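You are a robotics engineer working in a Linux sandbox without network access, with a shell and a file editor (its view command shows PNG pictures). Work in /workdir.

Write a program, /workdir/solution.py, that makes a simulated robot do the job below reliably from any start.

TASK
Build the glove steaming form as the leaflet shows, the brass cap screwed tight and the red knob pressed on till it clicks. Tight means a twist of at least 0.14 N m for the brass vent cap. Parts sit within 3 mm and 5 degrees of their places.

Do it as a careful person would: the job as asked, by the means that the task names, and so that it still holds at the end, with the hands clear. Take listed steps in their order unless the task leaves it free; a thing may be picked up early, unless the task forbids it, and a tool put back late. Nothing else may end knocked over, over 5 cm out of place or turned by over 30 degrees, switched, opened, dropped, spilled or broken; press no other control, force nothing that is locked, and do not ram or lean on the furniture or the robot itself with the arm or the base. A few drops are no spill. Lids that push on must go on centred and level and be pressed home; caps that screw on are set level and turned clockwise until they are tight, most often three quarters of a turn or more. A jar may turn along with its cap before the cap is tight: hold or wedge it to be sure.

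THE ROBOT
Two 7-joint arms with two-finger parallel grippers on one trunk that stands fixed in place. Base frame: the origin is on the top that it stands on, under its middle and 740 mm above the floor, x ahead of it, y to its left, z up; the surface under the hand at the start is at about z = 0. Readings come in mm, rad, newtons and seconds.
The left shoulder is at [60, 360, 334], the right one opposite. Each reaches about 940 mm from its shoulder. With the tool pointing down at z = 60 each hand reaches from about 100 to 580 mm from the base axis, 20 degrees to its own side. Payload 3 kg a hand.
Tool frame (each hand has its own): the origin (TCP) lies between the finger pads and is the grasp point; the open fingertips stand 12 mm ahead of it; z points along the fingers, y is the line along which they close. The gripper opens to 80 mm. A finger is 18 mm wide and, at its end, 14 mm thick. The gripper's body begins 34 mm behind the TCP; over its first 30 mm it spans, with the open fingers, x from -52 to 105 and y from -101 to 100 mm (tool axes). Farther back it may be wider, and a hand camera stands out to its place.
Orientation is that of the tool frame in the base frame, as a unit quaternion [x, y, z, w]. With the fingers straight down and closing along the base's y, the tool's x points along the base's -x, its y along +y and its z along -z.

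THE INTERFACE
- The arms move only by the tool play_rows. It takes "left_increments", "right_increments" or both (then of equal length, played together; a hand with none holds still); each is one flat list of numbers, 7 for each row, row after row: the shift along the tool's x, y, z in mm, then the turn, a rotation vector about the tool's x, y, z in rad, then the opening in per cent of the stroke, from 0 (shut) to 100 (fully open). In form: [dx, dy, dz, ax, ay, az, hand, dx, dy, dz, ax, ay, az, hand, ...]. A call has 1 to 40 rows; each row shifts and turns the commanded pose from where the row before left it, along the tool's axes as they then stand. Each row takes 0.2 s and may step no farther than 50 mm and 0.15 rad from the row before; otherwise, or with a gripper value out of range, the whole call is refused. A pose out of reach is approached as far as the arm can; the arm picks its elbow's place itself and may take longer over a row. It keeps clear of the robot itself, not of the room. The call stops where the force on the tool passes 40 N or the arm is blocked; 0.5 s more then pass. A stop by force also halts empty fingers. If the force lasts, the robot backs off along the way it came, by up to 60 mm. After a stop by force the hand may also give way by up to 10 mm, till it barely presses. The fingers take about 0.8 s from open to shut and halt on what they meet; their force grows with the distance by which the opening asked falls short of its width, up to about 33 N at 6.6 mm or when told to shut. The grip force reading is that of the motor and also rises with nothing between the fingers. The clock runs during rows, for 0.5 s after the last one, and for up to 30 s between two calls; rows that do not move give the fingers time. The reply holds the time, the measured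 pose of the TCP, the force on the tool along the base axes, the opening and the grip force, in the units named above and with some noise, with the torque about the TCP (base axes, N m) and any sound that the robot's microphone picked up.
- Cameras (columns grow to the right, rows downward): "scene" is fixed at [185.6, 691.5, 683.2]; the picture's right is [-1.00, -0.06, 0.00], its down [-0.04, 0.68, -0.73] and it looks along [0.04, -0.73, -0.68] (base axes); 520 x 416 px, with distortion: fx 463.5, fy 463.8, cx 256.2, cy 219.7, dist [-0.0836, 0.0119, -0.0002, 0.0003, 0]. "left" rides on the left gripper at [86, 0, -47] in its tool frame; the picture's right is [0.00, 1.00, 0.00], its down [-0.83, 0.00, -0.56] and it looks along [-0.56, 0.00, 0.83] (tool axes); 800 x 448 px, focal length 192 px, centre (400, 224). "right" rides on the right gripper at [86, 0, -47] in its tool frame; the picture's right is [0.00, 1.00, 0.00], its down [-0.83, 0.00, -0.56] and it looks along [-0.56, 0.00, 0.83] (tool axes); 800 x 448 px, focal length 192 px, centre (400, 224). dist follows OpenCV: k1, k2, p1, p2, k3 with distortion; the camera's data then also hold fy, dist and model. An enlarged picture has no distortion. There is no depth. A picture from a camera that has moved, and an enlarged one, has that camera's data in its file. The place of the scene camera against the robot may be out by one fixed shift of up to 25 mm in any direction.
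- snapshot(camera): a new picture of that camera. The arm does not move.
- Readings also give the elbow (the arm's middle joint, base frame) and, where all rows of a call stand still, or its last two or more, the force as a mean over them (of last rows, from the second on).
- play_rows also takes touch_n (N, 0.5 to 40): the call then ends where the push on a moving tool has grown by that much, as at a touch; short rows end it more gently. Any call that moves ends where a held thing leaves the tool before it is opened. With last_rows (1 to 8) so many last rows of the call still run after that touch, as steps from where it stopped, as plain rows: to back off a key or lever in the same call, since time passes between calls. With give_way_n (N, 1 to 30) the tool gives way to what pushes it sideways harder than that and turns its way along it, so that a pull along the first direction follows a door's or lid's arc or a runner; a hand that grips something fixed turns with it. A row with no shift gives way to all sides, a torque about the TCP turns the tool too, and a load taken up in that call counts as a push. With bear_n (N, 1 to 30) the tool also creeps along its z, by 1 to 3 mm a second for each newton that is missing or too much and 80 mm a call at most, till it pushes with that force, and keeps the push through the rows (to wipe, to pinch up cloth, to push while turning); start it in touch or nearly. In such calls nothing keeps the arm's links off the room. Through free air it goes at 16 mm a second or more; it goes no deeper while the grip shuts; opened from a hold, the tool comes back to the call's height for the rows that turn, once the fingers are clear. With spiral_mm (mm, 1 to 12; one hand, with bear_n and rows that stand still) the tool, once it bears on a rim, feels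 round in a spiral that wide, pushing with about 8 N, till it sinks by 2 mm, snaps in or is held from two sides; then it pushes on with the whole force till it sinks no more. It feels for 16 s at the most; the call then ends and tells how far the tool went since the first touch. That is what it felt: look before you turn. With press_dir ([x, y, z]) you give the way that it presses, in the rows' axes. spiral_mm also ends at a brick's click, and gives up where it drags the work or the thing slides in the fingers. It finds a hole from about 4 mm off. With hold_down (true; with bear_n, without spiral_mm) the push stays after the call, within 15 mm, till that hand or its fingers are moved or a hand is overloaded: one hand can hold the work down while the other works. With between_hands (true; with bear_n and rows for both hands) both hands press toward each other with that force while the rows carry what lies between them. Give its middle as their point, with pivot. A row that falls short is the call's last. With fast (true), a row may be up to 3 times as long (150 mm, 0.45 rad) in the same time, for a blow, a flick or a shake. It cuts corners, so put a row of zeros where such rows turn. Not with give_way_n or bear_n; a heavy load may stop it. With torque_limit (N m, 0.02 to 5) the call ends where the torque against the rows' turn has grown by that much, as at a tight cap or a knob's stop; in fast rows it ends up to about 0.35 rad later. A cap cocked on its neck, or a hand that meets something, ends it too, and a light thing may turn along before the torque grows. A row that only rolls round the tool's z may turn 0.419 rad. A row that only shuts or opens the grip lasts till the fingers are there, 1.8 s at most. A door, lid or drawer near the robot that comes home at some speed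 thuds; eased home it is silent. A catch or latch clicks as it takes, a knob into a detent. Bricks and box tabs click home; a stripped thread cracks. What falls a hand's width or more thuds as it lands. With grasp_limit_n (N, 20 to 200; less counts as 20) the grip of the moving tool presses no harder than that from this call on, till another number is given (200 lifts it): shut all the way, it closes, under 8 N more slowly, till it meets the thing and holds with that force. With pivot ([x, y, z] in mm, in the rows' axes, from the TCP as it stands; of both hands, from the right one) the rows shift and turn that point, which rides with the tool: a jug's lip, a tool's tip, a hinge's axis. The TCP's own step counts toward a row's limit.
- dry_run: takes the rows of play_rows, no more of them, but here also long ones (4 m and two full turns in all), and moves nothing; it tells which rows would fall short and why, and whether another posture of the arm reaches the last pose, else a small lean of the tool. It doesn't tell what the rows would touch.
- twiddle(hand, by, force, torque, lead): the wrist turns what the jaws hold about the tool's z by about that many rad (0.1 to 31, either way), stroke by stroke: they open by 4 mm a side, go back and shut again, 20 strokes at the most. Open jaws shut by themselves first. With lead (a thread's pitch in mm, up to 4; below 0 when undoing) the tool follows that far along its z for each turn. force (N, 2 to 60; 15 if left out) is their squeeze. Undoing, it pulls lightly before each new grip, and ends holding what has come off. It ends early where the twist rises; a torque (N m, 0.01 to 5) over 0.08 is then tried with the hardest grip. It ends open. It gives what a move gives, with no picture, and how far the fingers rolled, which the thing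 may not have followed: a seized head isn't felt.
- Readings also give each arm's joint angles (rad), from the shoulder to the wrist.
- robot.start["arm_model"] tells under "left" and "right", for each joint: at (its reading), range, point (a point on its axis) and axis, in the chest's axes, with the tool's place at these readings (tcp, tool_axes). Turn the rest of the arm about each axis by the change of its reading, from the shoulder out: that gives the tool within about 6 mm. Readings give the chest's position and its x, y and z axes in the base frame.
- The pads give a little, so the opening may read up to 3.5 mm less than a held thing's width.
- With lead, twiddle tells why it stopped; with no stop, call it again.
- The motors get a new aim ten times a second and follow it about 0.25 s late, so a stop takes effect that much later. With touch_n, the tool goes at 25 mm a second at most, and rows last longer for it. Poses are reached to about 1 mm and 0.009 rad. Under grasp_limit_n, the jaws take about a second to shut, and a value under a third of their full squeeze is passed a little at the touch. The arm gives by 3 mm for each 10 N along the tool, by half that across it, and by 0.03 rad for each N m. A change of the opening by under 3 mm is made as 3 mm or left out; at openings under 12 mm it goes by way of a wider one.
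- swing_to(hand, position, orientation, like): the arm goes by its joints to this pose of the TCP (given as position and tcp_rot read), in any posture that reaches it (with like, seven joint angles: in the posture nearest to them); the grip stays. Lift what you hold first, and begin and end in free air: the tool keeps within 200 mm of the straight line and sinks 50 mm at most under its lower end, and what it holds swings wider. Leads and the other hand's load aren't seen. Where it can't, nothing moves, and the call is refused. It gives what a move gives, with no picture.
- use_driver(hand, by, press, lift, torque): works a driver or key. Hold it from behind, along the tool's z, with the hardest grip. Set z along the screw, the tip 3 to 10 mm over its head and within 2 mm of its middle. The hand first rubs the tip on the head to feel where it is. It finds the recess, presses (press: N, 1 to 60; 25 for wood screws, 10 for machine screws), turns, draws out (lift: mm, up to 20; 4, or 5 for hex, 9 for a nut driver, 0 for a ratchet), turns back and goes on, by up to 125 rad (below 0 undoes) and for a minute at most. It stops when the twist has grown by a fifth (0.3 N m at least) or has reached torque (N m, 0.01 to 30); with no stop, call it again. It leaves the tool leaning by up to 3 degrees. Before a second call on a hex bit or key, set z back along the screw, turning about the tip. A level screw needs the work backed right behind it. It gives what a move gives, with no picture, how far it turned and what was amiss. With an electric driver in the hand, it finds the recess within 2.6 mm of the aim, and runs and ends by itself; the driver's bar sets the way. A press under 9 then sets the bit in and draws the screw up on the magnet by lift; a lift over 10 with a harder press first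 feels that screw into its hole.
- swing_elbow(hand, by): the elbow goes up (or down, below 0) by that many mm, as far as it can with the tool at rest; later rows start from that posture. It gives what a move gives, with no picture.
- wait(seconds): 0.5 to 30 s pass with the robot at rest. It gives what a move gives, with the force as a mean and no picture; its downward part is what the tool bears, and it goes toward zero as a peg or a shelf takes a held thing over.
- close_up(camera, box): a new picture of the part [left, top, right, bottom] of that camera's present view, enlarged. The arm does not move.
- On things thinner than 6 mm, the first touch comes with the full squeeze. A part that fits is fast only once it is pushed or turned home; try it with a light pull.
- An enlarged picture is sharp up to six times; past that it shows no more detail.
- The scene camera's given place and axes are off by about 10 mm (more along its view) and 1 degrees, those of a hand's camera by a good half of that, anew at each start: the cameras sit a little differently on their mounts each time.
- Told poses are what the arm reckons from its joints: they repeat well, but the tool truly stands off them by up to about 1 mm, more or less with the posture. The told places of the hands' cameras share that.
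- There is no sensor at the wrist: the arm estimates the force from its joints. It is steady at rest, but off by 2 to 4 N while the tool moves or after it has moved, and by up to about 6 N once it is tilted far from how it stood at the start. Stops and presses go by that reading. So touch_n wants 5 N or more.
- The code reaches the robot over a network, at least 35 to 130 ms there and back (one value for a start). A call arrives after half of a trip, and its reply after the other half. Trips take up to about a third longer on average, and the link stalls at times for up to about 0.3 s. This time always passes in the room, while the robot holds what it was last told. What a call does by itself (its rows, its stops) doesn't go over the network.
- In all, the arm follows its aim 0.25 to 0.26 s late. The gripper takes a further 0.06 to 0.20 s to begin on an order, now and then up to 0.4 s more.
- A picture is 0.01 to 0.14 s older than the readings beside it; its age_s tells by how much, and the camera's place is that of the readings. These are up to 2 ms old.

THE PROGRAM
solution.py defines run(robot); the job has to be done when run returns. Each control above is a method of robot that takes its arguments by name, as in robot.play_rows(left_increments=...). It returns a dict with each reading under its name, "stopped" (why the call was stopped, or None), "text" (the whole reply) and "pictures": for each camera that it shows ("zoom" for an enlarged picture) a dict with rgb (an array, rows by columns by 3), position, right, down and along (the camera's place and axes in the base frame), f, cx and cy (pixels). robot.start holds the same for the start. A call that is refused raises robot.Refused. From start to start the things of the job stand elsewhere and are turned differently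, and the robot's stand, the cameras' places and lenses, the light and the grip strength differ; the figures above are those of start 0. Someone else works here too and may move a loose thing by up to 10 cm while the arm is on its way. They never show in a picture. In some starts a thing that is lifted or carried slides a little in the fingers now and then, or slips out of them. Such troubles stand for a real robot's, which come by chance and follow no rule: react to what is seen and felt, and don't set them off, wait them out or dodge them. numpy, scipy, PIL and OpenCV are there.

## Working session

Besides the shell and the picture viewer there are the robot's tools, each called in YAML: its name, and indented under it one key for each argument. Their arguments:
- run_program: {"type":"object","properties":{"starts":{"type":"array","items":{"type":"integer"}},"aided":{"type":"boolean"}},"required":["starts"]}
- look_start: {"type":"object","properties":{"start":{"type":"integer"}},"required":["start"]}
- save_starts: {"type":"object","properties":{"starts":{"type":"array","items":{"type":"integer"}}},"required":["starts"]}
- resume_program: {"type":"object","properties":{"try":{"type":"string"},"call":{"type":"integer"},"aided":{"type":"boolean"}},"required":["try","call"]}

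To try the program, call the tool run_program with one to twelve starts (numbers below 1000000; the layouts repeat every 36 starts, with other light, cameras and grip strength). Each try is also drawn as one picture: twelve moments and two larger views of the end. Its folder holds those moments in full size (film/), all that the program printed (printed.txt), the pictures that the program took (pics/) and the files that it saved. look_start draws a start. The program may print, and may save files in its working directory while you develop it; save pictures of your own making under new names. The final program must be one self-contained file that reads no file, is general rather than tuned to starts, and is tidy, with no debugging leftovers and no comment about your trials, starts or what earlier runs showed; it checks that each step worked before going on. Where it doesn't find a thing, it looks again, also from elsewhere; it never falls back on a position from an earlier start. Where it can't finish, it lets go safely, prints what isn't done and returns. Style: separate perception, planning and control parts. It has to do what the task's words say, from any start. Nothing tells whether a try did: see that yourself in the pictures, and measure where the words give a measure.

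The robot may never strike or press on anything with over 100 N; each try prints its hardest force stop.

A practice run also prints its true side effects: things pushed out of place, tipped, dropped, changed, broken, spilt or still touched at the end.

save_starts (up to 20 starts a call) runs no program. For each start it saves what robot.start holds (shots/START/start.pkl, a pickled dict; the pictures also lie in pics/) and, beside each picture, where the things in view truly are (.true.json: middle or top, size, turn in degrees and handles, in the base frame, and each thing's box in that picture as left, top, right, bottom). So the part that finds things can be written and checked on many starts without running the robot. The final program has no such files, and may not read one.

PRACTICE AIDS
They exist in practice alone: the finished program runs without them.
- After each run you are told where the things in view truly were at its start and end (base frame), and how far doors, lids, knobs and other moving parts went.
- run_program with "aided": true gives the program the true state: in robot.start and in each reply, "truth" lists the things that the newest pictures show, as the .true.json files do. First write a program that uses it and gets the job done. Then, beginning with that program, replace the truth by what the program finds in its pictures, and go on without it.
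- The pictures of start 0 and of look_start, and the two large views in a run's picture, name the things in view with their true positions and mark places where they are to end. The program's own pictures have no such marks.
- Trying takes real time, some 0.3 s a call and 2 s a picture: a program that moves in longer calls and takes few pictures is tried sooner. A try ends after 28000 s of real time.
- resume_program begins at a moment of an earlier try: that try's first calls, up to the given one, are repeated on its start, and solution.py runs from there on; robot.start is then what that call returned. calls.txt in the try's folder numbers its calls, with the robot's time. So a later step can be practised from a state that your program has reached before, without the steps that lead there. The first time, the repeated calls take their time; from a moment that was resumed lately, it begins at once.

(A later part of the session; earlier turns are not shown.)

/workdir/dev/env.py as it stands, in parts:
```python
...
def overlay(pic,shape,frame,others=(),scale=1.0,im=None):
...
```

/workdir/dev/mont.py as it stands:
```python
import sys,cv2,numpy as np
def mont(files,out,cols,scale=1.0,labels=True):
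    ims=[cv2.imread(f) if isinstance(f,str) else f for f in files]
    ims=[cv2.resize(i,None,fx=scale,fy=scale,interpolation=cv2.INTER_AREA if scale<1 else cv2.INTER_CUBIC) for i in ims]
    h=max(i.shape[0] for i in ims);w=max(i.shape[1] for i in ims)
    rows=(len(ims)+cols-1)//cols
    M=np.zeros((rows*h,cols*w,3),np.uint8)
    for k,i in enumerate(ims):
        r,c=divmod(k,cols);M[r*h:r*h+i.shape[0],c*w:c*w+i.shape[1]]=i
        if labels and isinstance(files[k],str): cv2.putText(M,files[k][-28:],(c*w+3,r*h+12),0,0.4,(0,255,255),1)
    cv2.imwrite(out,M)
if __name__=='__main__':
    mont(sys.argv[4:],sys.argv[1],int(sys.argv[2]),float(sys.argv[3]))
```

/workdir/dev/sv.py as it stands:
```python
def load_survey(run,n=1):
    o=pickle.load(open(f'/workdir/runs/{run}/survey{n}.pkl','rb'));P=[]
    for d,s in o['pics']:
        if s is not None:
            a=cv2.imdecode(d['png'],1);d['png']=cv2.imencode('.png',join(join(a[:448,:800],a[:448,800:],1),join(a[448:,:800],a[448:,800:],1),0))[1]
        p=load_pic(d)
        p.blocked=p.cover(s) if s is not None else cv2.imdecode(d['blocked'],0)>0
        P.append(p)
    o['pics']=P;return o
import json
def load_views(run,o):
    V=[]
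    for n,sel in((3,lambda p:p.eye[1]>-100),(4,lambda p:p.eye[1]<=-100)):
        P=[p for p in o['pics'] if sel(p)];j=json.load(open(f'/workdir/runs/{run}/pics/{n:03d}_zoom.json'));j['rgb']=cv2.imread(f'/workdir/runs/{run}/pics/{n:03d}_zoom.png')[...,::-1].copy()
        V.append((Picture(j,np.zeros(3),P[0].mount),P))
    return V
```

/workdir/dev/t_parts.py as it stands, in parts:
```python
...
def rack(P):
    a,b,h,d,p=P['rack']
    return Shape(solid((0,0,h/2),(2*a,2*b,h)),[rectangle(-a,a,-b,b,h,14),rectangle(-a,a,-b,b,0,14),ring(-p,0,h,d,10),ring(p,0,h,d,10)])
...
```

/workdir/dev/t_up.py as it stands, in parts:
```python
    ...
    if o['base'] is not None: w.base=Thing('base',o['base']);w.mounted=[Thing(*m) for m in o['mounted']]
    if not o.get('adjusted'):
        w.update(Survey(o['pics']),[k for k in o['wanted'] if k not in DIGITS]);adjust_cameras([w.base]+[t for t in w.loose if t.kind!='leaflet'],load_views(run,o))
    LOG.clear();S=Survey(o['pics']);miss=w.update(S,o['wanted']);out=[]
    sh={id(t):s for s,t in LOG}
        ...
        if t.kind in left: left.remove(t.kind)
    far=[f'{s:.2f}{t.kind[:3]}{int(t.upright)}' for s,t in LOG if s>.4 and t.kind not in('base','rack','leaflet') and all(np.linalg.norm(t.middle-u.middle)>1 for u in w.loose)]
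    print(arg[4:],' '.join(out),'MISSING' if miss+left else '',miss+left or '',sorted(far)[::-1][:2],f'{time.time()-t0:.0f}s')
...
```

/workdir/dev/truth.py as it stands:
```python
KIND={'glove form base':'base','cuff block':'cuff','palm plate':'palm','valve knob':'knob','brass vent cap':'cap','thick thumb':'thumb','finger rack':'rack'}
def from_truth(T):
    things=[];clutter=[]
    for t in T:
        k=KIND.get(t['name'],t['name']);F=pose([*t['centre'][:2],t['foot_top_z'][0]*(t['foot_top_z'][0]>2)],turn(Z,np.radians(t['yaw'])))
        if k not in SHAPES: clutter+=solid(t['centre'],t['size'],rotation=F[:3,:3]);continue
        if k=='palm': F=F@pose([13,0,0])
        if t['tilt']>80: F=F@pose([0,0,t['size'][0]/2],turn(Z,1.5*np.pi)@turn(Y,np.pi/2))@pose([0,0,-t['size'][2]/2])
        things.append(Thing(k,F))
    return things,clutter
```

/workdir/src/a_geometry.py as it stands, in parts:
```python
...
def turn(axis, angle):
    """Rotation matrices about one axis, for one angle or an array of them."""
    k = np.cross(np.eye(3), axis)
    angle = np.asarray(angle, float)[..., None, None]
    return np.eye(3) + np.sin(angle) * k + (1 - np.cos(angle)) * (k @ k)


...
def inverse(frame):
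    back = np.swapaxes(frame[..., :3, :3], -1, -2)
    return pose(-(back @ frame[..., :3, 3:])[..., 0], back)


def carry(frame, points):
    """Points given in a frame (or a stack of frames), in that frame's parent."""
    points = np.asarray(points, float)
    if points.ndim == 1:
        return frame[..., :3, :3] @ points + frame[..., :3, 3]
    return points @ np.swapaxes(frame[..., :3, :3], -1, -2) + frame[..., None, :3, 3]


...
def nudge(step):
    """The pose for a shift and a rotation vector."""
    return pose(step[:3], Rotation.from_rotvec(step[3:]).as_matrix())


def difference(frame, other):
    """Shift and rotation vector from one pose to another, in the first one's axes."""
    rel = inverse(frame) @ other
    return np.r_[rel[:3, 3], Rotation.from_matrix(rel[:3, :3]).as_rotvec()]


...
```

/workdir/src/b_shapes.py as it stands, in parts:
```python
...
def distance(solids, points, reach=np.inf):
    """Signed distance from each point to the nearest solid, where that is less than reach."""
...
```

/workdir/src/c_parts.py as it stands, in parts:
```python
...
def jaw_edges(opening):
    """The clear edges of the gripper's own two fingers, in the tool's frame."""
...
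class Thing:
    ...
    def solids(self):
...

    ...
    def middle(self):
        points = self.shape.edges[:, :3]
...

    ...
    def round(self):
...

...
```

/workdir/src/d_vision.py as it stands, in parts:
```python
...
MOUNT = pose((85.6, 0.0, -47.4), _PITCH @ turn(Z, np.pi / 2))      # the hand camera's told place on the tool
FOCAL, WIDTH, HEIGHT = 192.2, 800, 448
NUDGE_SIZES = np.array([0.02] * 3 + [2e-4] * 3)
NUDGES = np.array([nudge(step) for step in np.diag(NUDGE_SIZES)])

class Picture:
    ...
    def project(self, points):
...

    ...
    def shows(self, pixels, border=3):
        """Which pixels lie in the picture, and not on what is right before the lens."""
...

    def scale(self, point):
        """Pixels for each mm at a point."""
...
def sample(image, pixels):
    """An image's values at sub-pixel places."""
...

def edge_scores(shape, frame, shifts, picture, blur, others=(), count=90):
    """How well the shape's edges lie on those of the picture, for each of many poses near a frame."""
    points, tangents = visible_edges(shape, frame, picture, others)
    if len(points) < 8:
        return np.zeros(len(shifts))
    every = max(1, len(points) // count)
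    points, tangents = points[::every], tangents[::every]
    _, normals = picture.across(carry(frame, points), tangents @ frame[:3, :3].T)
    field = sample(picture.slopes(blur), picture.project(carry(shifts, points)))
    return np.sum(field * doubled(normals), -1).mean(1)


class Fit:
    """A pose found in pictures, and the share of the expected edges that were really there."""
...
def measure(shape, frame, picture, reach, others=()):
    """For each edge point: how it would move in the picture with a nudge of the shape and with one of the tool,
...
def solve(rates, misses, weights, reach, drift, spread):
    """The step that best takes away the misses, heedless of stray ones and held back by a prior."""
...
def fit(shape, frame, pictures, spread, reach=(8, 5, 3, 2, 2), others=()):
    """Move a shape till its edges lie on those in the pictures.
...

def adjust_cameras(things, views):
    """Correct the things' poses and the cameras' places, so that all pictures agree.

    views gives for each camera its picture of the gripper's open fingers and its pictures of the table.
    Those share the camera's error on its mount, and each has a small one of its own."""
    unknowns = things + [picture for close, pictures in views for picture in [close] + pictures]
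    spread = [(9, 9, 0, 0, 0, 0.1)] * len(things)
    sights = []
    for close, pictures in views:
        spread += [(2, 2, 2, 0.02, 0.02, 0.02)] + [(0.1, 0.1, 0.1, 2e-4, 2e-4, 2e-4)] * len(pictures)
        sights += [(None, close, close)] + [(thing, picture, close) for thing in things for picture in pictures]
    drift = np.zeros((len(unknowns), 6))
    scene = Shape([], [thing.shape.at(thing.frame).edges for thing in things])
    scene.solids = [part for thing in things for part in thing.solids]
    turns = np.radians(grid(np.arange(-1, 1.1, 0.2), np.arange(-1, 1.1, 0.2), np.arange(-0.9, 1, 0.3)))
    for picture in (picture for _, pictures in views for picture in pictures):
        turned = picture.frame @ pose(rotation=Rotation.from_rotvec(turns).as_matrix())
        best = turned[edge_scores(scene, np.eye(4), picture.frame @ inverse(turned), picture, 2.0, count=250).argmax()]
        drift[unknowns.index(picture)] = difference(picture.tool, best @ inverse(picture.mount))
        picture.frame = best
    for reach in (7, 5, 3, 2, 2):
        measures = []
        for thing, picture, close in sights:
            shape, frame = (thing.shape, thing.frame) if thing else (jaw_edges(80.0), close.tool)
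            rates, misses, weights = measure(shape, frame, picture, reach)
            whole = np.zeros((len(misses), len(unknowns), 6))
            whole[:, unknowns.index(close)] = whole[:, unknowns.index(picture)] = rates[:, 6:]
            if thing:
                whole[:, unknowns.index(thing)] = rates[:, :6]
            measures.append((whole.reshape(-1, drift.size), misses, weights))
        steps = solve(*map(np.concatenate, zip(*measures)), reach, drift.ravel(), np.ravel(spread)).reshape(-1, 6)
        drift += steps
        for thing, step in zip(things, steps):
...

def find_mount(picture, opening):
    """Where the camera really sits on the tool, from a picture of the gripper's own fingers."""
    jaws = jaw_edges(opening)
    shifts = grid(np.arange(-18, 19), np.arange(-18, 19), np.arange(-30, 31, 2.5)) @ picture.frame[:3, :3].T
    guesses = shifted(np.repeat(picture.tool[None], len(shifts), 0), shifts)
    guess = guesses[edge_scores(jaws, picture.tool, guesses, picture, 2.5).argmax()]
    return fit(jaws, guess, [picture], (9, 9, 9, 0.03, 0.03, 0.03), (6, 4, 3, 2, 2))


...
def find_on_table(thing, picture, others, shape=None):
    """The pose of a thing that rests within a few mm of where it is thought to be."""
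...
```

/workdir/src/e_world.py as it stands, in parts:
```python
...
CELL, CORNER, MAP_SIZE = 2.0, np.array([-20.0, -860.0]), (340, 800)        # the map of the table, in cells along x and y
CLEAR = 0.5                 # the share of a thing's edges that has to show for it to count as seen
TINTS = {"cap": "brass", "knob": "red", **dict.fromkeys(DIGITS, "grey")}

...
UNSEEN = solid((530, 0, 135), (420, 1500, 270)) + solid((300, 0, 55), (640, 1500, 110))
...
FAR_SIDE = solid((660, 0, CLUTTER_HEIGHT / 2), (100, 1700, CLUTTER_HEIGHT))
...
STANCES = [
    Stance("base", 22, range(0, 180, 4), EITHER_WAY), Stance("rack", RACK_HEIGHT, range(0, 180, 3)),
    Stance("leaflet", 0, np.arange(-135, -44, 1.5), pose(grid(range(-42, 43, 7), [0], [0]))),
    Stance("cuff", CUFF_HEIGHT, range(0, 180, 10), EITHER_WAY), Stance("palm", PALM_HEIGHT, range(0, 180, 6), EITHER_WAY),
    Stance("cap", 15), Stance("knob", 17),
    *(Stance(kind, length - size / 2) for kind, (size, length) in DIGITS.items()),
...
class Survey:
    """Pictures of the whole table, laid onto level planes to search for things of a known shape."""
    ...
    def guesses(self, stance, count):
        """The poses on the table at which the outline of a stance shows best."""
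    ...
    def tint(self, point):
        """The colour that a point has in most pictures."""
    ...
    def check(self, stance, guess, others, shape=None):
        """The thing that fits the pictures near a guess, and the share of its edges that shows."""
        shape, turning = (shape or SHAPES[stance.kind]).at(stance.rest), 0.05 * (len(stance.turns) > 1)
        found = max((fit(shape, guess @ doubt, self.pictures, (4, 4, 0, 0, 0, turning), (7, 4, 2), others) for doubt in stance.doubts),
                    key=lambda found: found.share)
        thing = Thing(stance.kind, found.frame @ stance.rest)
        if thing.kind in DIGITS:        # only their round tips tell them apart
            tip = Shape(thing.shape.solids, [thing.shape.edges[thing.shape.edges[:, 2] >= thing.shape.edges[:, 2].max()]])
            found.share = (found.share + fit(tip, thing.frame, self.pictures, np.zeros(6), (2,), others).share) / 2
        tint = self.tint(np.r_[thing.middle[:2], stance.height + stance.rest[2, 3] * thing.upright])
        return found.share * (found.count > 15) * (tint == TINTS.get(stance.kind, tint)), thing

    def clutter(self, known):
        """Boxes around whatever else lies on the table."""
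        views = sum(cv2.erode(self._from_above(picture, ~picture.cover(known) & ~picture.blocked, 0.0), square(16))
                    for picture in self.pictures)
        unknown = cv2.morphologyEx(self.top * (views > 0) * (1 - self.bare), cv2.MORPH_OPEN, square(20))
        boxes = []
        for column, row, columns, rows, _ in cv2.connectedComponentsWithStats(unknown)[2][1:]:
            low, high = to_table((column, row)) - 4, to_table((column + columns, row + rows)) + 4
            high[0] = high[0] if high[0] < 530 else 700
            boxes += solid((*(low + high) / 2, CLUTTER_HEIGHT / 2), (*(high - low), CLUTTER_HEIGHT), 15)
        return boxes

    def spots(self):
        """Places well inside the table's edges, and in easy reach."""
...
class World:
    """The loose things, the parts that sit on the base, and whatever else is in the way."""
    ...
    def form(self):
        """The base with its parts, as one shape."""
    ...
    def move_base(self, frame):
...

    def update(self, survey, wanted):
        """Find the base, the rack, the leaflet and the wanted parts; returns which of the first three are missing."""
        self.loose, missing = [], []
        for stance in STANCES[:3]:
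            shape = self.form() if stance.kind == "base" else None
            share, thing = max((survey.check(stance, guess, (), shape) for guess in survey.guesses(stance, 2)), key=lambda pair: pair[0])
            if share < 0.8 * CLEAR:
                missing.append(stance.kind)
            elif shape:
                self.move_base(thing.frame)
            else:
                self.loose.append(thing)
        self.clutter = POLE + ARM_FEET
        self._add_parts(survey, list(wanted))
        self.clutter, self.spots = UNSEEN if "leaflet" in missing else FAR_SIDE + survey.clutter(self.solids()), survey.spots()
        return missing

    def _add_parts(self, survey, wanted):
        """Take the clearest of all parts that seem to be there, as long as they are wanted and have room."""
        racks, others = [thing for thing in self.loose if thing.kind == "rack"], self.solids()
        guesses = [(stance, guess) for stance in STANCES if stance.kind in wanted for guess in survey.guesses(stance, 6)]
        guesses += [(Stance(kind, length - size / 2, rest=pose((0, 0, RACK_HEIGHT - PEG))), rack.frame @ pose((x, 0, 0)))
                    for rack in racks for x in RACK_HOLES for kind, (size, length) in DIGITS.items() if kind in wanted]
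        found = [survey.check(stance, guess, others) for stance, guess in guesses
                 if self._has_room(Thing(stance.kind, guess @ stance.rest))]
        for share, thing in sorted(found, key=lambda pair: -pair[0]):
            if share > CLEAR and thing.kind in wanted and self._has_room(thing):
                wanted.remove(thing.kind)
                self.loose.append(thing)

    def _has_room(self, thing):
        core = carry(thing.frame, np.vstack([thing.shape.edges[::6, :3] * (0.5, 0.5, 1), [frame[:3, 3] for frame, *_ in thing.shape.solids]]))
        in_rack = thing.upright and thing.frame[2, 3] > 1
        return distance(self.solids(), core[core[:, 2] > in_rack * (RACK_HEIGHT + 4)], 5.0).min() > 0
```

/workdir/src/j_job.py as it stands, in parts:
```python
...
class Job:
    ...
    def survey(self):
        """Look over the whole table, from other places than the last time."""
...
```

```bash
cd /workdir; export OMP_NUM_THREADS=1 OPENBLAS_NUM_THREADS=1; cat > dev/t_ov3.py <<'E'
exec(open('/workdir/dev/env.py').read());exec(open('/workdir/dev/sv.py').read());exec(open('/workdir/dev/truth.py').read())
ims=[]
for run in ('024_start0','023_start5'):
    o=load_survey(run,1);T,_=from_truth(o['truth']);w=World()
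    w.update(Survey(o['pics']),[k for k in o['wanted'] if k not in DIGITS]);adjust_cameras([w.base]+[t for t in w.loose if t.kind!='leaflet'],load_views(run,o));w.update(Survey(o['pics']),o['wanted'])
    for t in w.loose:
        if t.kind in DIGITS:
            for p in o['pics']:
                c=p.project(t.middle[None])[0]
                if not p.shows(c[None])[0]: continue
                im=overlay(p,t.shape,t.frame,w.solids(t),scale=2);ims.append(cv2.getRectSubPix(im,(190,150),tuple(c*2)))
mont(ims,'dev/m.png',10)
run='024_start9';o=load_survey(run,1);w=World();w.update(Survey(o['pics']),[k for k in o['wanted'] if k not in DIGITS]);U=[w.base]+[t for t in w.loose if t.kind!='leaflet']
T,_=from_truth(o['truth']);print([(u.kind,difference([t for t in T if t.kind==u.kind][0].frame,u.frame)[[0,1,5]]) for u in U])
F=[p.frame for p in o['pics']];adjust_cameras(U,load_views(run,o))
for f,p in zip(F,o['pics']): print(difference(f,p.frame)*[1,1,1,57,57,57],[(u.kind,round(float(fit(u.shape,u.frame,[p],np.zeros(6),(2,)).share),2)) for u in U])
E
python dev/t_ov3.py
```

```text
[('base', array([0.33, 1.01, 0.01])), ('rack', array([-0.77, -4.43,  3.14])), ('knob', array([ 4.08, -3.76,  2.5 ])), ('cap', array([-1.81,  0.18,  0.37]))]
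[-0.04 -0.04 -0.09  0.03  0.03 -0.02] [('base', 0.93), ('rack', 0.0), ('knob', 0.0), ('cap', 0.95)]
[-0.1   0.03 -0.06  0.02  0.03 -0.03] [('base', 0.92), ('rack', 0.78), ('knob', 0.0), ('cap', 0.96)]
[ 0.31 -0.8   0.48 -0.56 -0.14  0.03] [('base', 0.83), ('rack', 0.47), ('knob', 0.8), ('cap', 0.7)]
[ 0.26 -0.95  0.42 -0.54 -0.14  0.03] [('base', 0.38), ('rack', 0.9), ('knob', 0.67), ('cap', 0.49)]
```

View /workdir/dev/m.png

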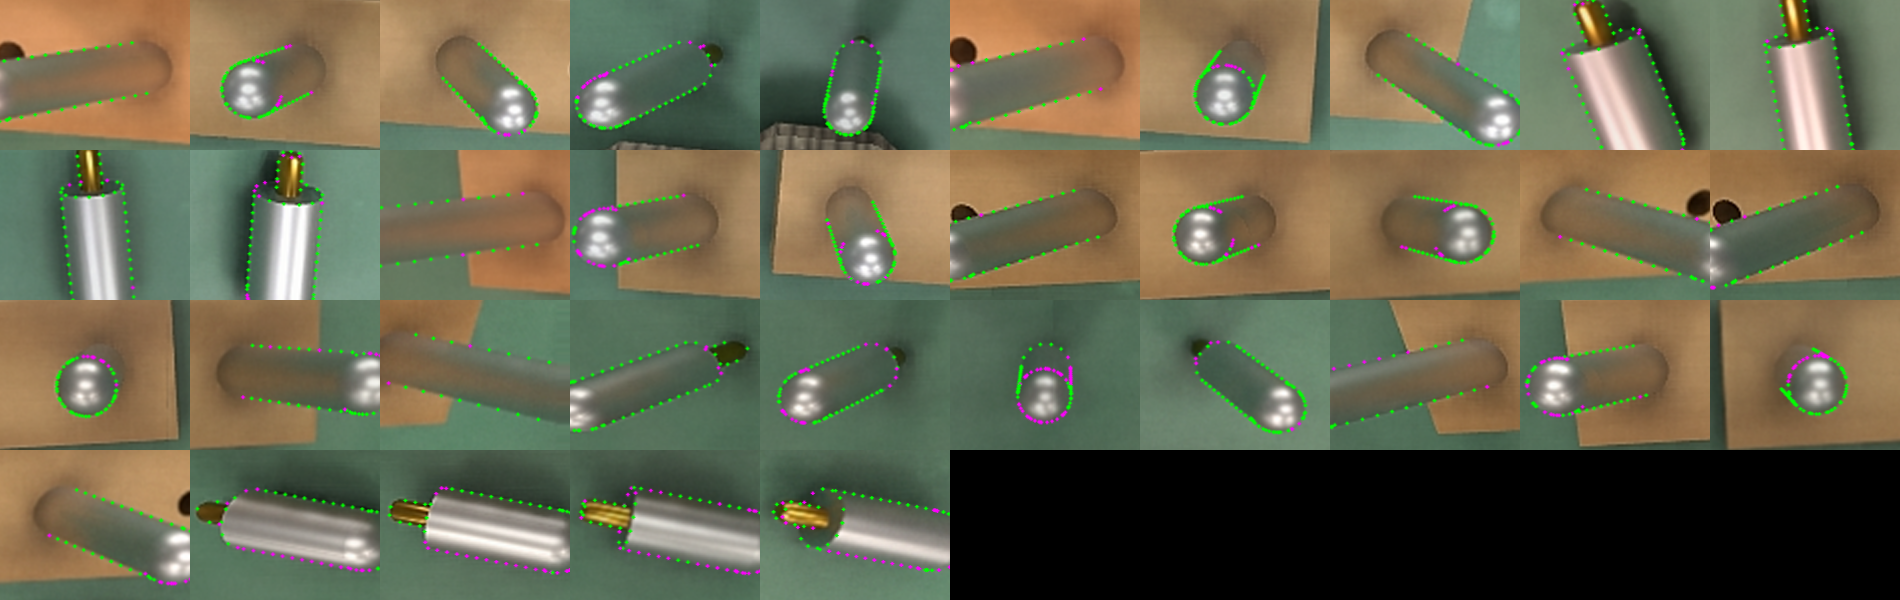

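```bash
cd /workdir; export OMP_NUM_THREADS=1 OPENBLAS_NUM_THREADS=1; python - <<'E'
p='src/d_vision.py';s=open(p).read()
a=s.index('def adjust_cameras');b=s.index('def find_mount')
s=s[:a]+s[b:]
s=s.replace("def edge_scores(shape, frame, shifts, picture, blur, others=(), count=90):","def edge_scores(shape, frame, shifts, picture, blur, others=()):").replace("len(points) // count","len(points) // 90")
s=s.replace("FOCAL, WIDTH, HEIGHT = 192.2, 800, 448\n","FOCAL, WIDTH, HEIGHT = 192.2, 800, 448\nCLEAR = 0.5                 # the share of a thing's edges that has to show for it to count as seen\n")
s+='''

def adjust_cameras(things, views):
    """Correct the cameras' places on their mounts, so that all pictures agree on where the things are.

    views gives for each camera its picture of the gripper's open fingers, then its pictures of the table."""
    count, measures = len(things) + len(views), []
    for camera, pictures in enumerate(views, len(things)):
        sights = [(None, pictures[0], jaw_edges(80.0), Fit(pictures[0].tool, 1.0))]
        sights += [(index, picture, thing.shape, find_on_table(thing, picture, ()))
                   for index, thing in enumerate(things) for picture in pictures[1:]]
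        for index, picture, shape, found in sights:
            rates, misses, weights = measure(shape, found.frame, picture, 2)
            whole = np.zeros((len(misses), count, 6))
            whole[:, camera] = rates[:, 6:]
            if index is not None:
                whole[:, index] = rates[:, :6]
                misses -= rates[:, :6] @ difference(found.frame, things[index].frame)
            measures.append((whole.reshape(-1, 6 * count), misses, weights * (found.share > 1.2 * CLEAR)))
    spread = np.ravel([(9, 9, 0, 0, 0, 0.1)] * len(things) + [(2, 2, 2, 0.02, 0.02, 0.02)] * len(views))
    steps = solve(*map(np.concatenate, zip(*measures)), 8, np.zeros(6 * count), spread).reshape(count, 6)
    for pictures, step in zip(views, steps[len(things):]):
        for picture in pictures:
            picture.frame = picture.tool @ nudge(step) @ picture.mount
'''
open(p,'w').write(s)
p='src/j_job.py';s=open(p).read()
s=s.replace("CLEAR = 0.5                 # the share of a thing's edges that has to show for it to count as seen\n","")
open(p,'w').write(s)
p='src/e_world.py';s=open(p).read()
s=s.replace("CLEAR = 0.5                 # the share of a thing's edges that has to show for it to count as seen\n","")
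a=s.index("        if thing.kind in DIGITS:        # only");b=s.index("        tint = self.tint(")
s=s[:a]+s[b:]
s=s.replace('''    def clutter(self, known):''','''    def best(self, stance, shape=None):
        return max((self.check(stance, guess, (), shape) for guess in self.guesses(stance, 2)), key=lambda pair: pair[0])

    def shine(self, centre):
        """How much brighter than its surroundings the round tip of a finger would be there, in all pictures."""
        gains, circle = [], np.c_[np.cos(np.arange(16) * np.pi / 8), np.sin(np.arange(16) * np.pi / 8)]
        for picture in self.pictures:
            pixels = picture.project(centre) + picture.scale(centre) * np.multiply.outer((1.5, 4.0, 11.0), circle)
            if picture.shows(pixels).all():
                blue = np.log(sample(picture.rgb, pixels)[..., 2] + 8.0)
                gains.append(blue[:2].mean() - np.median(blue[2]))
        return np.sum(gains) / (len(gains) + 0.3)

    def clutter(self, known):''')
s=s.replace('''            share, thing = max((survey.check(stance, guess, (), shape) for guess in survey.guesses(stance, 2)), key=lambda pair: pair[0])
''','''            share, thing = survey.best(stance, shape)
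''')
open(p,'w').write(s)
E
cat >> dev/sv.py <<'E'
def adjust(run,o):
    S=Survey(o['pics']);U=[S.best(st)[1] for st in STANCES[:7] if st.kind in o['wanted']+['base','rack']];adjust_cameras(U,[[c]+P for c,P in load_views(run,o)])
E
cat > dev/t_cal3.py <<'E'
exec(open('/workdir/dev/env.py').read());exec(open('/workdir/dev/sv.py').read());exec(open('/workdir/dev/truth.py').read())
for run in sys.argv[1:]:
    o=load_survey(run,1);T,_=from_truth(o['truth'])
    sh=None
    for t in T:
        if t.kind=='leaflet': continue
        s=t.shape.at(t.frame);sh=s if sh is None else sh+s
    def err():
        out=[]
        for p in o['pics']:
            loc=sh.at(inverse(p.frame));f=fit(loc,p.frame,[p],(.3,.3,.3,.02,.02,.02),(12,8,5,3,2,2));out.append(np.linalg.norm(difference(p.frame,f.frame)[3:])*57.3)
        return np.array(out)
    e=err();t0=time.time();adjust(run,o)
    print(run[4:],e,'->',err(),round(time.time()-t0,1),end=' ');S=Survey(o['pics'])
    for t in T:
        if t.kind in DIGITS and t.upright:
            print(t.kind[:3],np.array([S.shine(carry(t.frame,[0,0,DIGITS[k][1]-8.5])) for k in list(DIGITS)[1:]]),end=' ')
    print()
E
python dev/t_cal3.py 023_start5 024_start{0,1,3,4,6,7,8,9}
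```

```text
start5 [0.26 0.27 0.2  0.16] -> [0.12 0.06 0.08 0.12] 3.6 med [0.05 0.5  0.25] lon [0.04 0.09 0.48] med [-0.    0.47  0.14] sho [0.38 0.15 0.04] 
start0 [0.1  0.07 0.24 0.29] -> [0.11 0.09 0.13 0.18] 3.8 med [0.09 0.51 0.29] lon [0.06 0.05 0.43] med [-0.    0.54  0.2 ] sho [ 0.74 -0.04 -0.05] 
start1 [0.56 0.57 0.32 0.24] -> [0.08 0.07 0.12 0.09] 3.7 med [-0.08  0.37  0.21] sho [0.41 0.14 0.05] lon [-0.06 -0.03  0.34] med [0.01 0.43 0.22] 
start3 [0.41 0.39 0.77 0.77] -> [0.25 0.17 0.17 0.13] 3.8 med [0.03 0.47 0.24] lon [-0.06 -0.01  0.46] med [0.05 0.47 0.21] sho [ 0.43 -0.02  0.03] 
start4 [0.11 0.17 0.21 0.2 ] -> [0.11 0.13 0.07 0.14] 3.5 med [-0.01  0.4   0.13] lon [-0.07 -0.06  0.4 ] med [-0.07  0.45  0.1 ] sho [ 0.46  0.02 -0.07] 
start6 [0.14 0.18 0.34 0.32] -> [0.04 0.09 0.08 0.12] 3.8 med [-0.01  0.5   0.25] lon [0.02 0.08 0.53] med [0.07 0.54 0.21] sho [0.45 0.08 0.  ] 
start7 [0.32 0.3  0.28 0.25] -> [0.08 0.03 0.03 0.11] 3.8 med [0.13 0.53 0.2 ] lon [0.04 0.09 0.52] med [0.08 0.52 0.18] sho [ 0.54  0.16 -0.01] 
start8 [0.16 0.12 0.31 0.28] -> [0.04 0.06 0.08 0.06] 4.2 med [0.03 0.46 0.2 ] lon [0.2  0.1  0.53] med [0.04 0.54 0.24] sho [ 0.3   0.1  -0.01] 
start9 [0.12 0.21 0.67 0.74] -> [0.05 0.11 0.05 0.28] 4.2 med [-0.04  0.34  0.16] lon [-0.1  -0.09  0.35] med [-0.07  0.38  0.35] sho [0.38 0.19 0.04] 
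```

```bash
cd /workdir; export OMP_NUM_THREADS=1 OPENBLAS_NUM_THREADS=1; python - <<'E'
p='src/e_world.py';s=open(p).read()
s=s.replace('''        tint = self.tint(np.r_[''','''        if thing.kind in DIGITS:
            found.share *= 0.55 + min(self.shine(thing), 0.55)
        tint = self.tint(np.r_[''')
a=s.index("    def shine");b=s.index("    def clutter")
s=s[:a]+'''    def shine(self, digit):
        """How much brighter than its surroundings the round tip of a thumb or finger is, which tells its length."""
        size, length = DIGITS[digit.kind]
        centre, circle, gains = carry(digit.frame, (length - size / 2) * Z), turn(Z, np.arange(16) * np.pi / 8)[:, :2, 0], []
        for picture in self.pictures:
            pixels = picture.project(centre) + picture.scale(centre) * size * np.multiply.outer((0.09, 0.24, 0.68), circle)
            if picture.shows(pixels).all():
                blue = np.log(sample(picture.rgb, pixels)[..., 2] + 8.0)
                gains.append(blue[:2].mean() - np.median(blue[2]))
        return np.sum(gains) / (len(gains) + 0.2)

'''+s[b:]
open(p,'w').write(s)
p='dev/t_up.py';s=open(p).read()
a=s.index("        w.update(Survey(o['pics']),[k");b=s.index("    LOG.clear()")
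s=s[:a]+"        adjust(run,o)\n"+s[b:]
s=s.replace("f'{s:.2f}{t.kind[:3]}{int(t.upright)}'","f'{s:.2f}{t.kind[:3]}{int(t.upright)}@'+min(w.loose+[w.base],key=lambda u:distance(u.solids,t.middle[None])[0]).kind[:3]")
open(p,'w').write(s)
E
python dev/t_up.py 022_start2 023_start5{,:2,:3} 024_start{0,1,3,4,6,7,8,9}
```

```text
start2 rac 90 lea 84 cuf 98 cap 93 kno 91 lon 87 med 87 thu 85 pal 79 med 78 sho 76 bas 88   ['0.40sho1@med'] 13s
start5 rac 90 lea 81 cuf 99 cap 92 med 88 lon 88 kno 84 pal 81 med 70 sho 63 thu 61 bas 90   ['0.55lon0@lea', '0.44sho1@lon'] 12s
start5:2 rac 89 lea 73 e3 med 92 lon 84 med 81 pal 80 sho 70 thu 65 bas 85   ['0.68med0@lea', '0.67sho0@lea'] 11s
start5:3 rac 93 lea 90 lon 90 med 86 sho 72 e2 med 70 e2 bas 83   ['0.44med0@lea', '0.42med1@lon'] 8s
start0 rac 88 lea 81 cuf 97 med 94 cap 91 sho 89 kno 87 lon 85 thu 85 pal 80 med 67 bas 91   ['0.44thu1@sho', '0.42sho1@med'] 13s
start1 rac 92 lea 66 cuf 97 cap 93 kno 87 med 82 pal 81 thu 80 lon 76 med 76 sho 67 bas 90   ['0.41sho0@thu'] 12s
start3 rac 87 lea 81 cuf 97 cap 86 med 84 pal 83 lon 83 kno 81 med 79 thu 79 sho 77 bas 87   ['0.41sho1@med'] 12s
start4 rac 91 lea 79 e3 cuf 97 med 91 lon 88 thu 83 cap 83 med 82 sho 82 pal 78 kno 76 bas 91   ['0.50sho0@lea', '0.47med0@lea'] 13s
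start6 rac 93 lea 61 e10 med 99 cuf 98 cap 90 med 88 lon 86 kno 83 sho 76 pal 72 thu 65 bas 89   ['0.53sho0@lea', '0.52med0@lea'] 12s
start7 rac 91 lea 87 e3 cuf 100 cap 89 kno 89 med 88 lon 86 thu 85 pal 85 med 84 sho 78 bas 93   ['0.41sho1@med'] 12s
start8 rac 87 lea 80 lon 104 med 99 cuf 98 cap 92 kno 83 med 81 pal 78 thu 74 sho 72 bas 89   ['0.54sho1@lon', '0.53med1@lon'] 11s
start9 rac 56 lea 80 cap 88 lon 76 thu 76 med 76 kno 74 cuf 72 pal 64 med 62 sho 60 bas 89   ['0.68med0@lea', '0.64lon0@lea'] 11s
```

```bash
cd /workdir; export OMP_NUM_THREADS=1 OPENBLAS_NUM_THREADS=1; python - <<'E'
p='src/d_vision.py';s=open(p).read()
a=s.index('def adjust_cameras')
s=s[:a]+'''def adjust_cameras(things, views):
    """Correct the cameras' places, so that all pictures agree on where the things are.

    views gives for each camera its picture of the gripper's open fingers, then its pictures of the table.
    They all share the camera's error on its mount; each of the latter has a small one of its own."""
    unknowns, spread, measures = things + sum(views, []), [(9, 9, 0, 0, 0, 0.1)] * len(things), []
    for close, *pictures in views:
        spread += [(2, 2, 2, 0.02, 0.02, 0.02)] + [(0.1, 0.1, 0.1, 2e-4, 2e-4, 2e-4)] * len(pictures)
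        for thing, picture in [(None, close)] + [(thing, picture) for thing in things for picture in pictures]:
            found = find_on_table(thing, picture, ()) if thing else Fit(close.tool, 1.0)
            rates, misses, weights = measure(thing.shape if thing else jaw_edges(80.0), found.frame, picture, 2)
            whole = np.zeros((len(misses), len(unknowns), 6))
            whole[:, unknowns.index(close)] = whole[:, unknowns.index(picture)] = rates[:, 6:]
            if thing:
                whole[:, unknowns.index(thing)] = rates[:, :6]
                misses -= rates[:, :6] @ difference(found.frame, thing.frame)
            measures.append((whole.reshape(-1, 6 * len(unknowns)), misses, weights * (found.share > 1.2 * CLEAR)))
    steps = solve(*map(np.concatenate, zip(*measures)), 8, np.zeros(6 * len(unknowns)), np.ravel(spread)).reshape(-1, 6)
    for close, *pictures in views:
        for picture in [close] + pictures:
            step = steps[unknowns.index(close)] + (picture is not close) * steps[unknowns.index(picture)]
            picture.frame = picture.tool @ nudge(step) @ picture.mount
'''
open(p,'w').write(s)
p='src/e_world.py';s=open(p).read()
a=s.index("    def _has_room")
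s=s[:a]+'''    def _has_room(self, thing):
        """Whether a thing would stand neither in nor on another one, save in the rack."""
        core = carry(thing.frame, thing.shape.edges[::4, :3] * (0.5, 0.5, 1))
        in_rack = thing.upright and thing.frame[2, 3] > 1
        core = core[core[:, 2] > RACK_HEIGHT + 4] if in_rack else np.vstack([core, core * (1, 1, 0) + Z])
        return distance(self.solids(), core, 5.0).min() > 0
'''
a=s.index("    def update(self");b=s.index("    def _add_parts")
s=s[:a]+'''    def update(self, views, wanted):
        """Find the base, the rack, the leaflet and the wanted parts; returns which of the first three are missing."""
        pictures = [picture for _, *pictures in views for picture in pictures]
        survey = Survey(pictures)
        adjust_cameras([survey.best(stance)[1] for stance in STANCES
                        if stance.kind in wanted + ["base", "rack"] and stance.kind not in DIGITS], views)
        survey, self.loose, missing = Survey(pictures), [], []
        for stance in STANCES[:3]:
            shape = self.form() if stance.kind == "base" else None
            share, thing = survey.best(stance, shape)
            if share < 0.8 * CLEAR:
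                missing.append(stance.kind)
            elif shape:
                self.move_base(thing.frame)
            else:
                self.loose.append(thing)
        self.clutter = POLE + ARM_FEET
        self._add_parts(survey, list(wanted))
        self.clutter, self.spots = UNSEEN if "leaflet" in missing else FAR_SIDE + survey.clutter(self.solids()), survey.spots()
        return missing

'''+s[b:]
open(p,'w').write(s)
p='dev/t_up.py';s=open(p).read()
a=s.index("    if not o.get('adj");b=s.index("    sh={")
s=s[:a]+"    LOG.clear();miss=w.update([[c]+P for c,P in load_views(run,o)],o['wanted']);S=Survey(o['pics']);out=[]\n"+s[b:]
open(p,'w').write(s)
E
python dev/t_up.py 022_start2 023_start5{,:2,:3} 024_start{0,1,3,4,6,7,8,9}
```

```text
start2 rac 88 lea 86 cuf 99 cap 95 kno 90 med 87 lon 87 thu 85 pal 79 med 78 sho 75 bas 88   ['0.78kno1@kno', '0.75cap1@cap'] 13s
start5 rac 93 lea 89 cuf 99 cap 91 lon 89 med 87 kno 85 pal 80 med 71 sho 66 thu 61 bas 90   ['0.73cuf1@cuf', '0.43sho1@lon'] 13s
start5:2 rac 89 lea 78 e2 med 92 lon 84 med 81 pal 80 sho 73 thu 65 bas 87   ['0.75pal1@pal', '0.48sho0@thu'] 10s
start5:3 rac 93 lea 88 lon 90 med 86 sho 73 med 68 bas 84   ['0.41med1@lon'] 7s
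start0 rac 88 lea 82 cuf 97 med 94 cap 90 sho 90 kno 86 thu 85 lon 84 pal 83 med 67 bas 91   ['0.41med1@lon'] 13s
start1 rac 92 lea 71 cuf 97 cap 92 kno 91 pal 80 med 80 thu 80 lon 78 med 75 sho 69 bas 91   ['0.87cuf1@cuf', '0.67pal1@pal'] 12s
start3 rac 87 lea 84 cuf 97 cap 86 med 86 pal 85 lon 83 kno 81 sho 80 med 79 thu 79 bas 88   ['0.63pal1@pal', '0.44cuf1@cuf'] 13s
start4 rac 90 lea 80 e3 cuf 97 med 95 lon 89 sho 86 cap 85 thu 84 med 83 pal 78 kno 77 bas 92   ['0.98cuf1@cuf', '0.69pal1@pal'] 13s
start6 rac 94 lea 60 e6 med 101 cuf 98 cap 89 med 88 lon 87 kno 87 pal 78 sho 76 thu 65 bas 90   ['0.73cuf1@cuf', '0.69cap1@cap'] 12s
start7 rac 91 lea 79 e2 cuf 100 cap 91 med 88 kno 88 pal 86 thu 86 lon 86 med 81 sho 76 bas 93   ['0.78kno1@kno', '0.77cap1@cap'] 13s
start8 rac 88 lea 81 lon 104 cuf 98 med 97 cap 90 kno 83 pal 78 med 77 thu 73 sho 72 bas 90   ['0.53med1@lon', '0.52sho1@lon'] 14s
start9 rac 82 lea 75 e8 cuf 97 thu 97 cap 93 lon 90 kno 87 med 80 med 80 sho 79 pal 79 bas 89   ['0.74kno1@kno', '0.71cap1@cap'] 13s
```

```bash
cd /workdir; export OMP_NUM_THREADS=1 OPENBLAS_NUM_THREADS=1; cat dev/fits.py; python dev/fits.py 3 0.75 024_start9 1 2 17; cp dev/m.png dev/m1.png; grep -n -A12 "plan == long" runs/024_start0/log.txt | cut -c1-220; grep -B6 -A3 "proud 27.8\|proud 15.3" runs/024_start0/log.txt | cut -c1-200;  python dev/fits.py 3 0.75 024_start0 73 74 75 76 47 48; python - <<'E'
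import cv2,numpy as np
a,b=cv2.imread('/workdir/dev/m1.png'),cv2.imread('/workdir/dev/m.png');cv2.imwrite('/workdir/dev/m.png',np.vstack([a,b]))
E
```

```text
exec(open('/workdir/dev/env.py').read())
ims=[];run=None
for a in sys.argv[3:]:
    if '_' in a: run=a;continue
    o=load_fit(run,int(a));im=overlay(o['pic'],o['shape'],o['found'],o['others'])
    im=cv2.resize(im,None,fx=float(sys.argv[2]),fy=float(sys.argv[2]),interpolation=cv2.INTER_AREA);cv2.putText(im,f"{run[-7:]} {a} {o['who']} {o['share']:.2f}",(3,14),0,.5,(0,255,255));ims.append(im)
mont(ims,'dev/m.png',int(sys.argv[1]))
134:t=719..719 cpu 0.3 plan == long finger left tilt 0 cost 1.6 final True
135-    #72  0.0 -0.3 0.0 -0.0 -0.0 -0.0 s0.98 n52
136-t=719..734 cpu 0.2 pick True w=15.5
137-    #73 held 0.3 -0.7 0.9 -0.2 -0.2 -0.0 s0.38 n21
138-    #74 held 0.3 -0.3 -0.1 0.1 0.2 -0.0 s0.40 n17
139-    #75 form 0.0 -0.9 -0.2 0.0 -0.0 -0.1 s0.71 n314
140-    #76 held 0.0 -0.1 -0.1 0.1 0.0 -0.0 s0.28 n10
141-t=738..746 cpu 0.1 lower proud 14.5
142-    t=765 l [347. -93. 216.] F=[0.4, -0.2, 0.8] w=16.4 heard='' stopped in row 8 (left hand): the force on the tool passed its limit at 40 N (the readings
143-    #77 form -0.2 -0.2 -0.0 0.0 -0.0 -0.1 s0.69 n314
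144-    #78 seated 0.0 0.0 -0.1 -0.1 0.1 -0.0 s0.96 n44
145-t=768..768 cpu 0.3 see_seated long finger -0.1
146-The form is built.
    #37  -0.0 0.1 -0.0 -0.0 0.0 0.5 s0.75 n70
t=536..554 cpu 0.3 pick True w=24.0
    #38 held -0.5 0.7 0.2 0.1 -0.6 0.1 s0.90 n61
    #39 held -0.4 0.0 -0.0 0.0 -0.7 -0.1 s0.84 n57
    #40 form -1.1 -1.4 0.0 -0.0 0.0 -0.5 s0.65 n79
    #41 held -0.1 -0.0 0.0 -0.0 -0.2 0.0 s0.82 n55
t=556..564 cpu 0.2 lower proud 27.8
    t=570 r [344. -95. 137.] F=[1.0, 3.0, 0.3] w=24.0 heard='' stopped in row 8 (right hand): it sank and bears again, or is held from two sides; the com
    #42 form -0.2 0.5 0.2 0.0 0.0 0.2 s0.65 n116
    #43 seated 0.1 0.1 -0.2 -0.6 0.4 -0.4 s0.82 n76
--
    #44  0.6 -0.2 -0.1 0.0 -0.0 -0.2 s0.92 n60
tw0.01 t=574..592 cpu 0.2 pick True w=20.9
    #45 held -0.8 0.0 0.3 -0.1 0.1 -0.1 s0.87 n48
    #46 held -0.1 0.0 0.1 -0.1 -0.2 -0.1 s0.76 n42
    #47 form -0.1 0.3 0.1 0.0 0.0 0.1 s0.52 n94
    #48 held 0.0 0.0 -0.0 -0.0 0.0 -0.0 s0.78 n43
t=599..607 cpu 0.1 lower proud 15.3
    t=611 r [343. -38. 141.] F=[1.5, 2.4, 5.1] w=20.9 heard='' stopped in row 8 (right hand): it sank and bears again, or is held from two sides; the com
    #49 form 0.9 -0.2 0.2 0.0 0.0 -0.1 s0.81 n215
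    #50 seated 0.0 -0.0 -1.0 0.1 0.0 0.0 s0.90 n47
```

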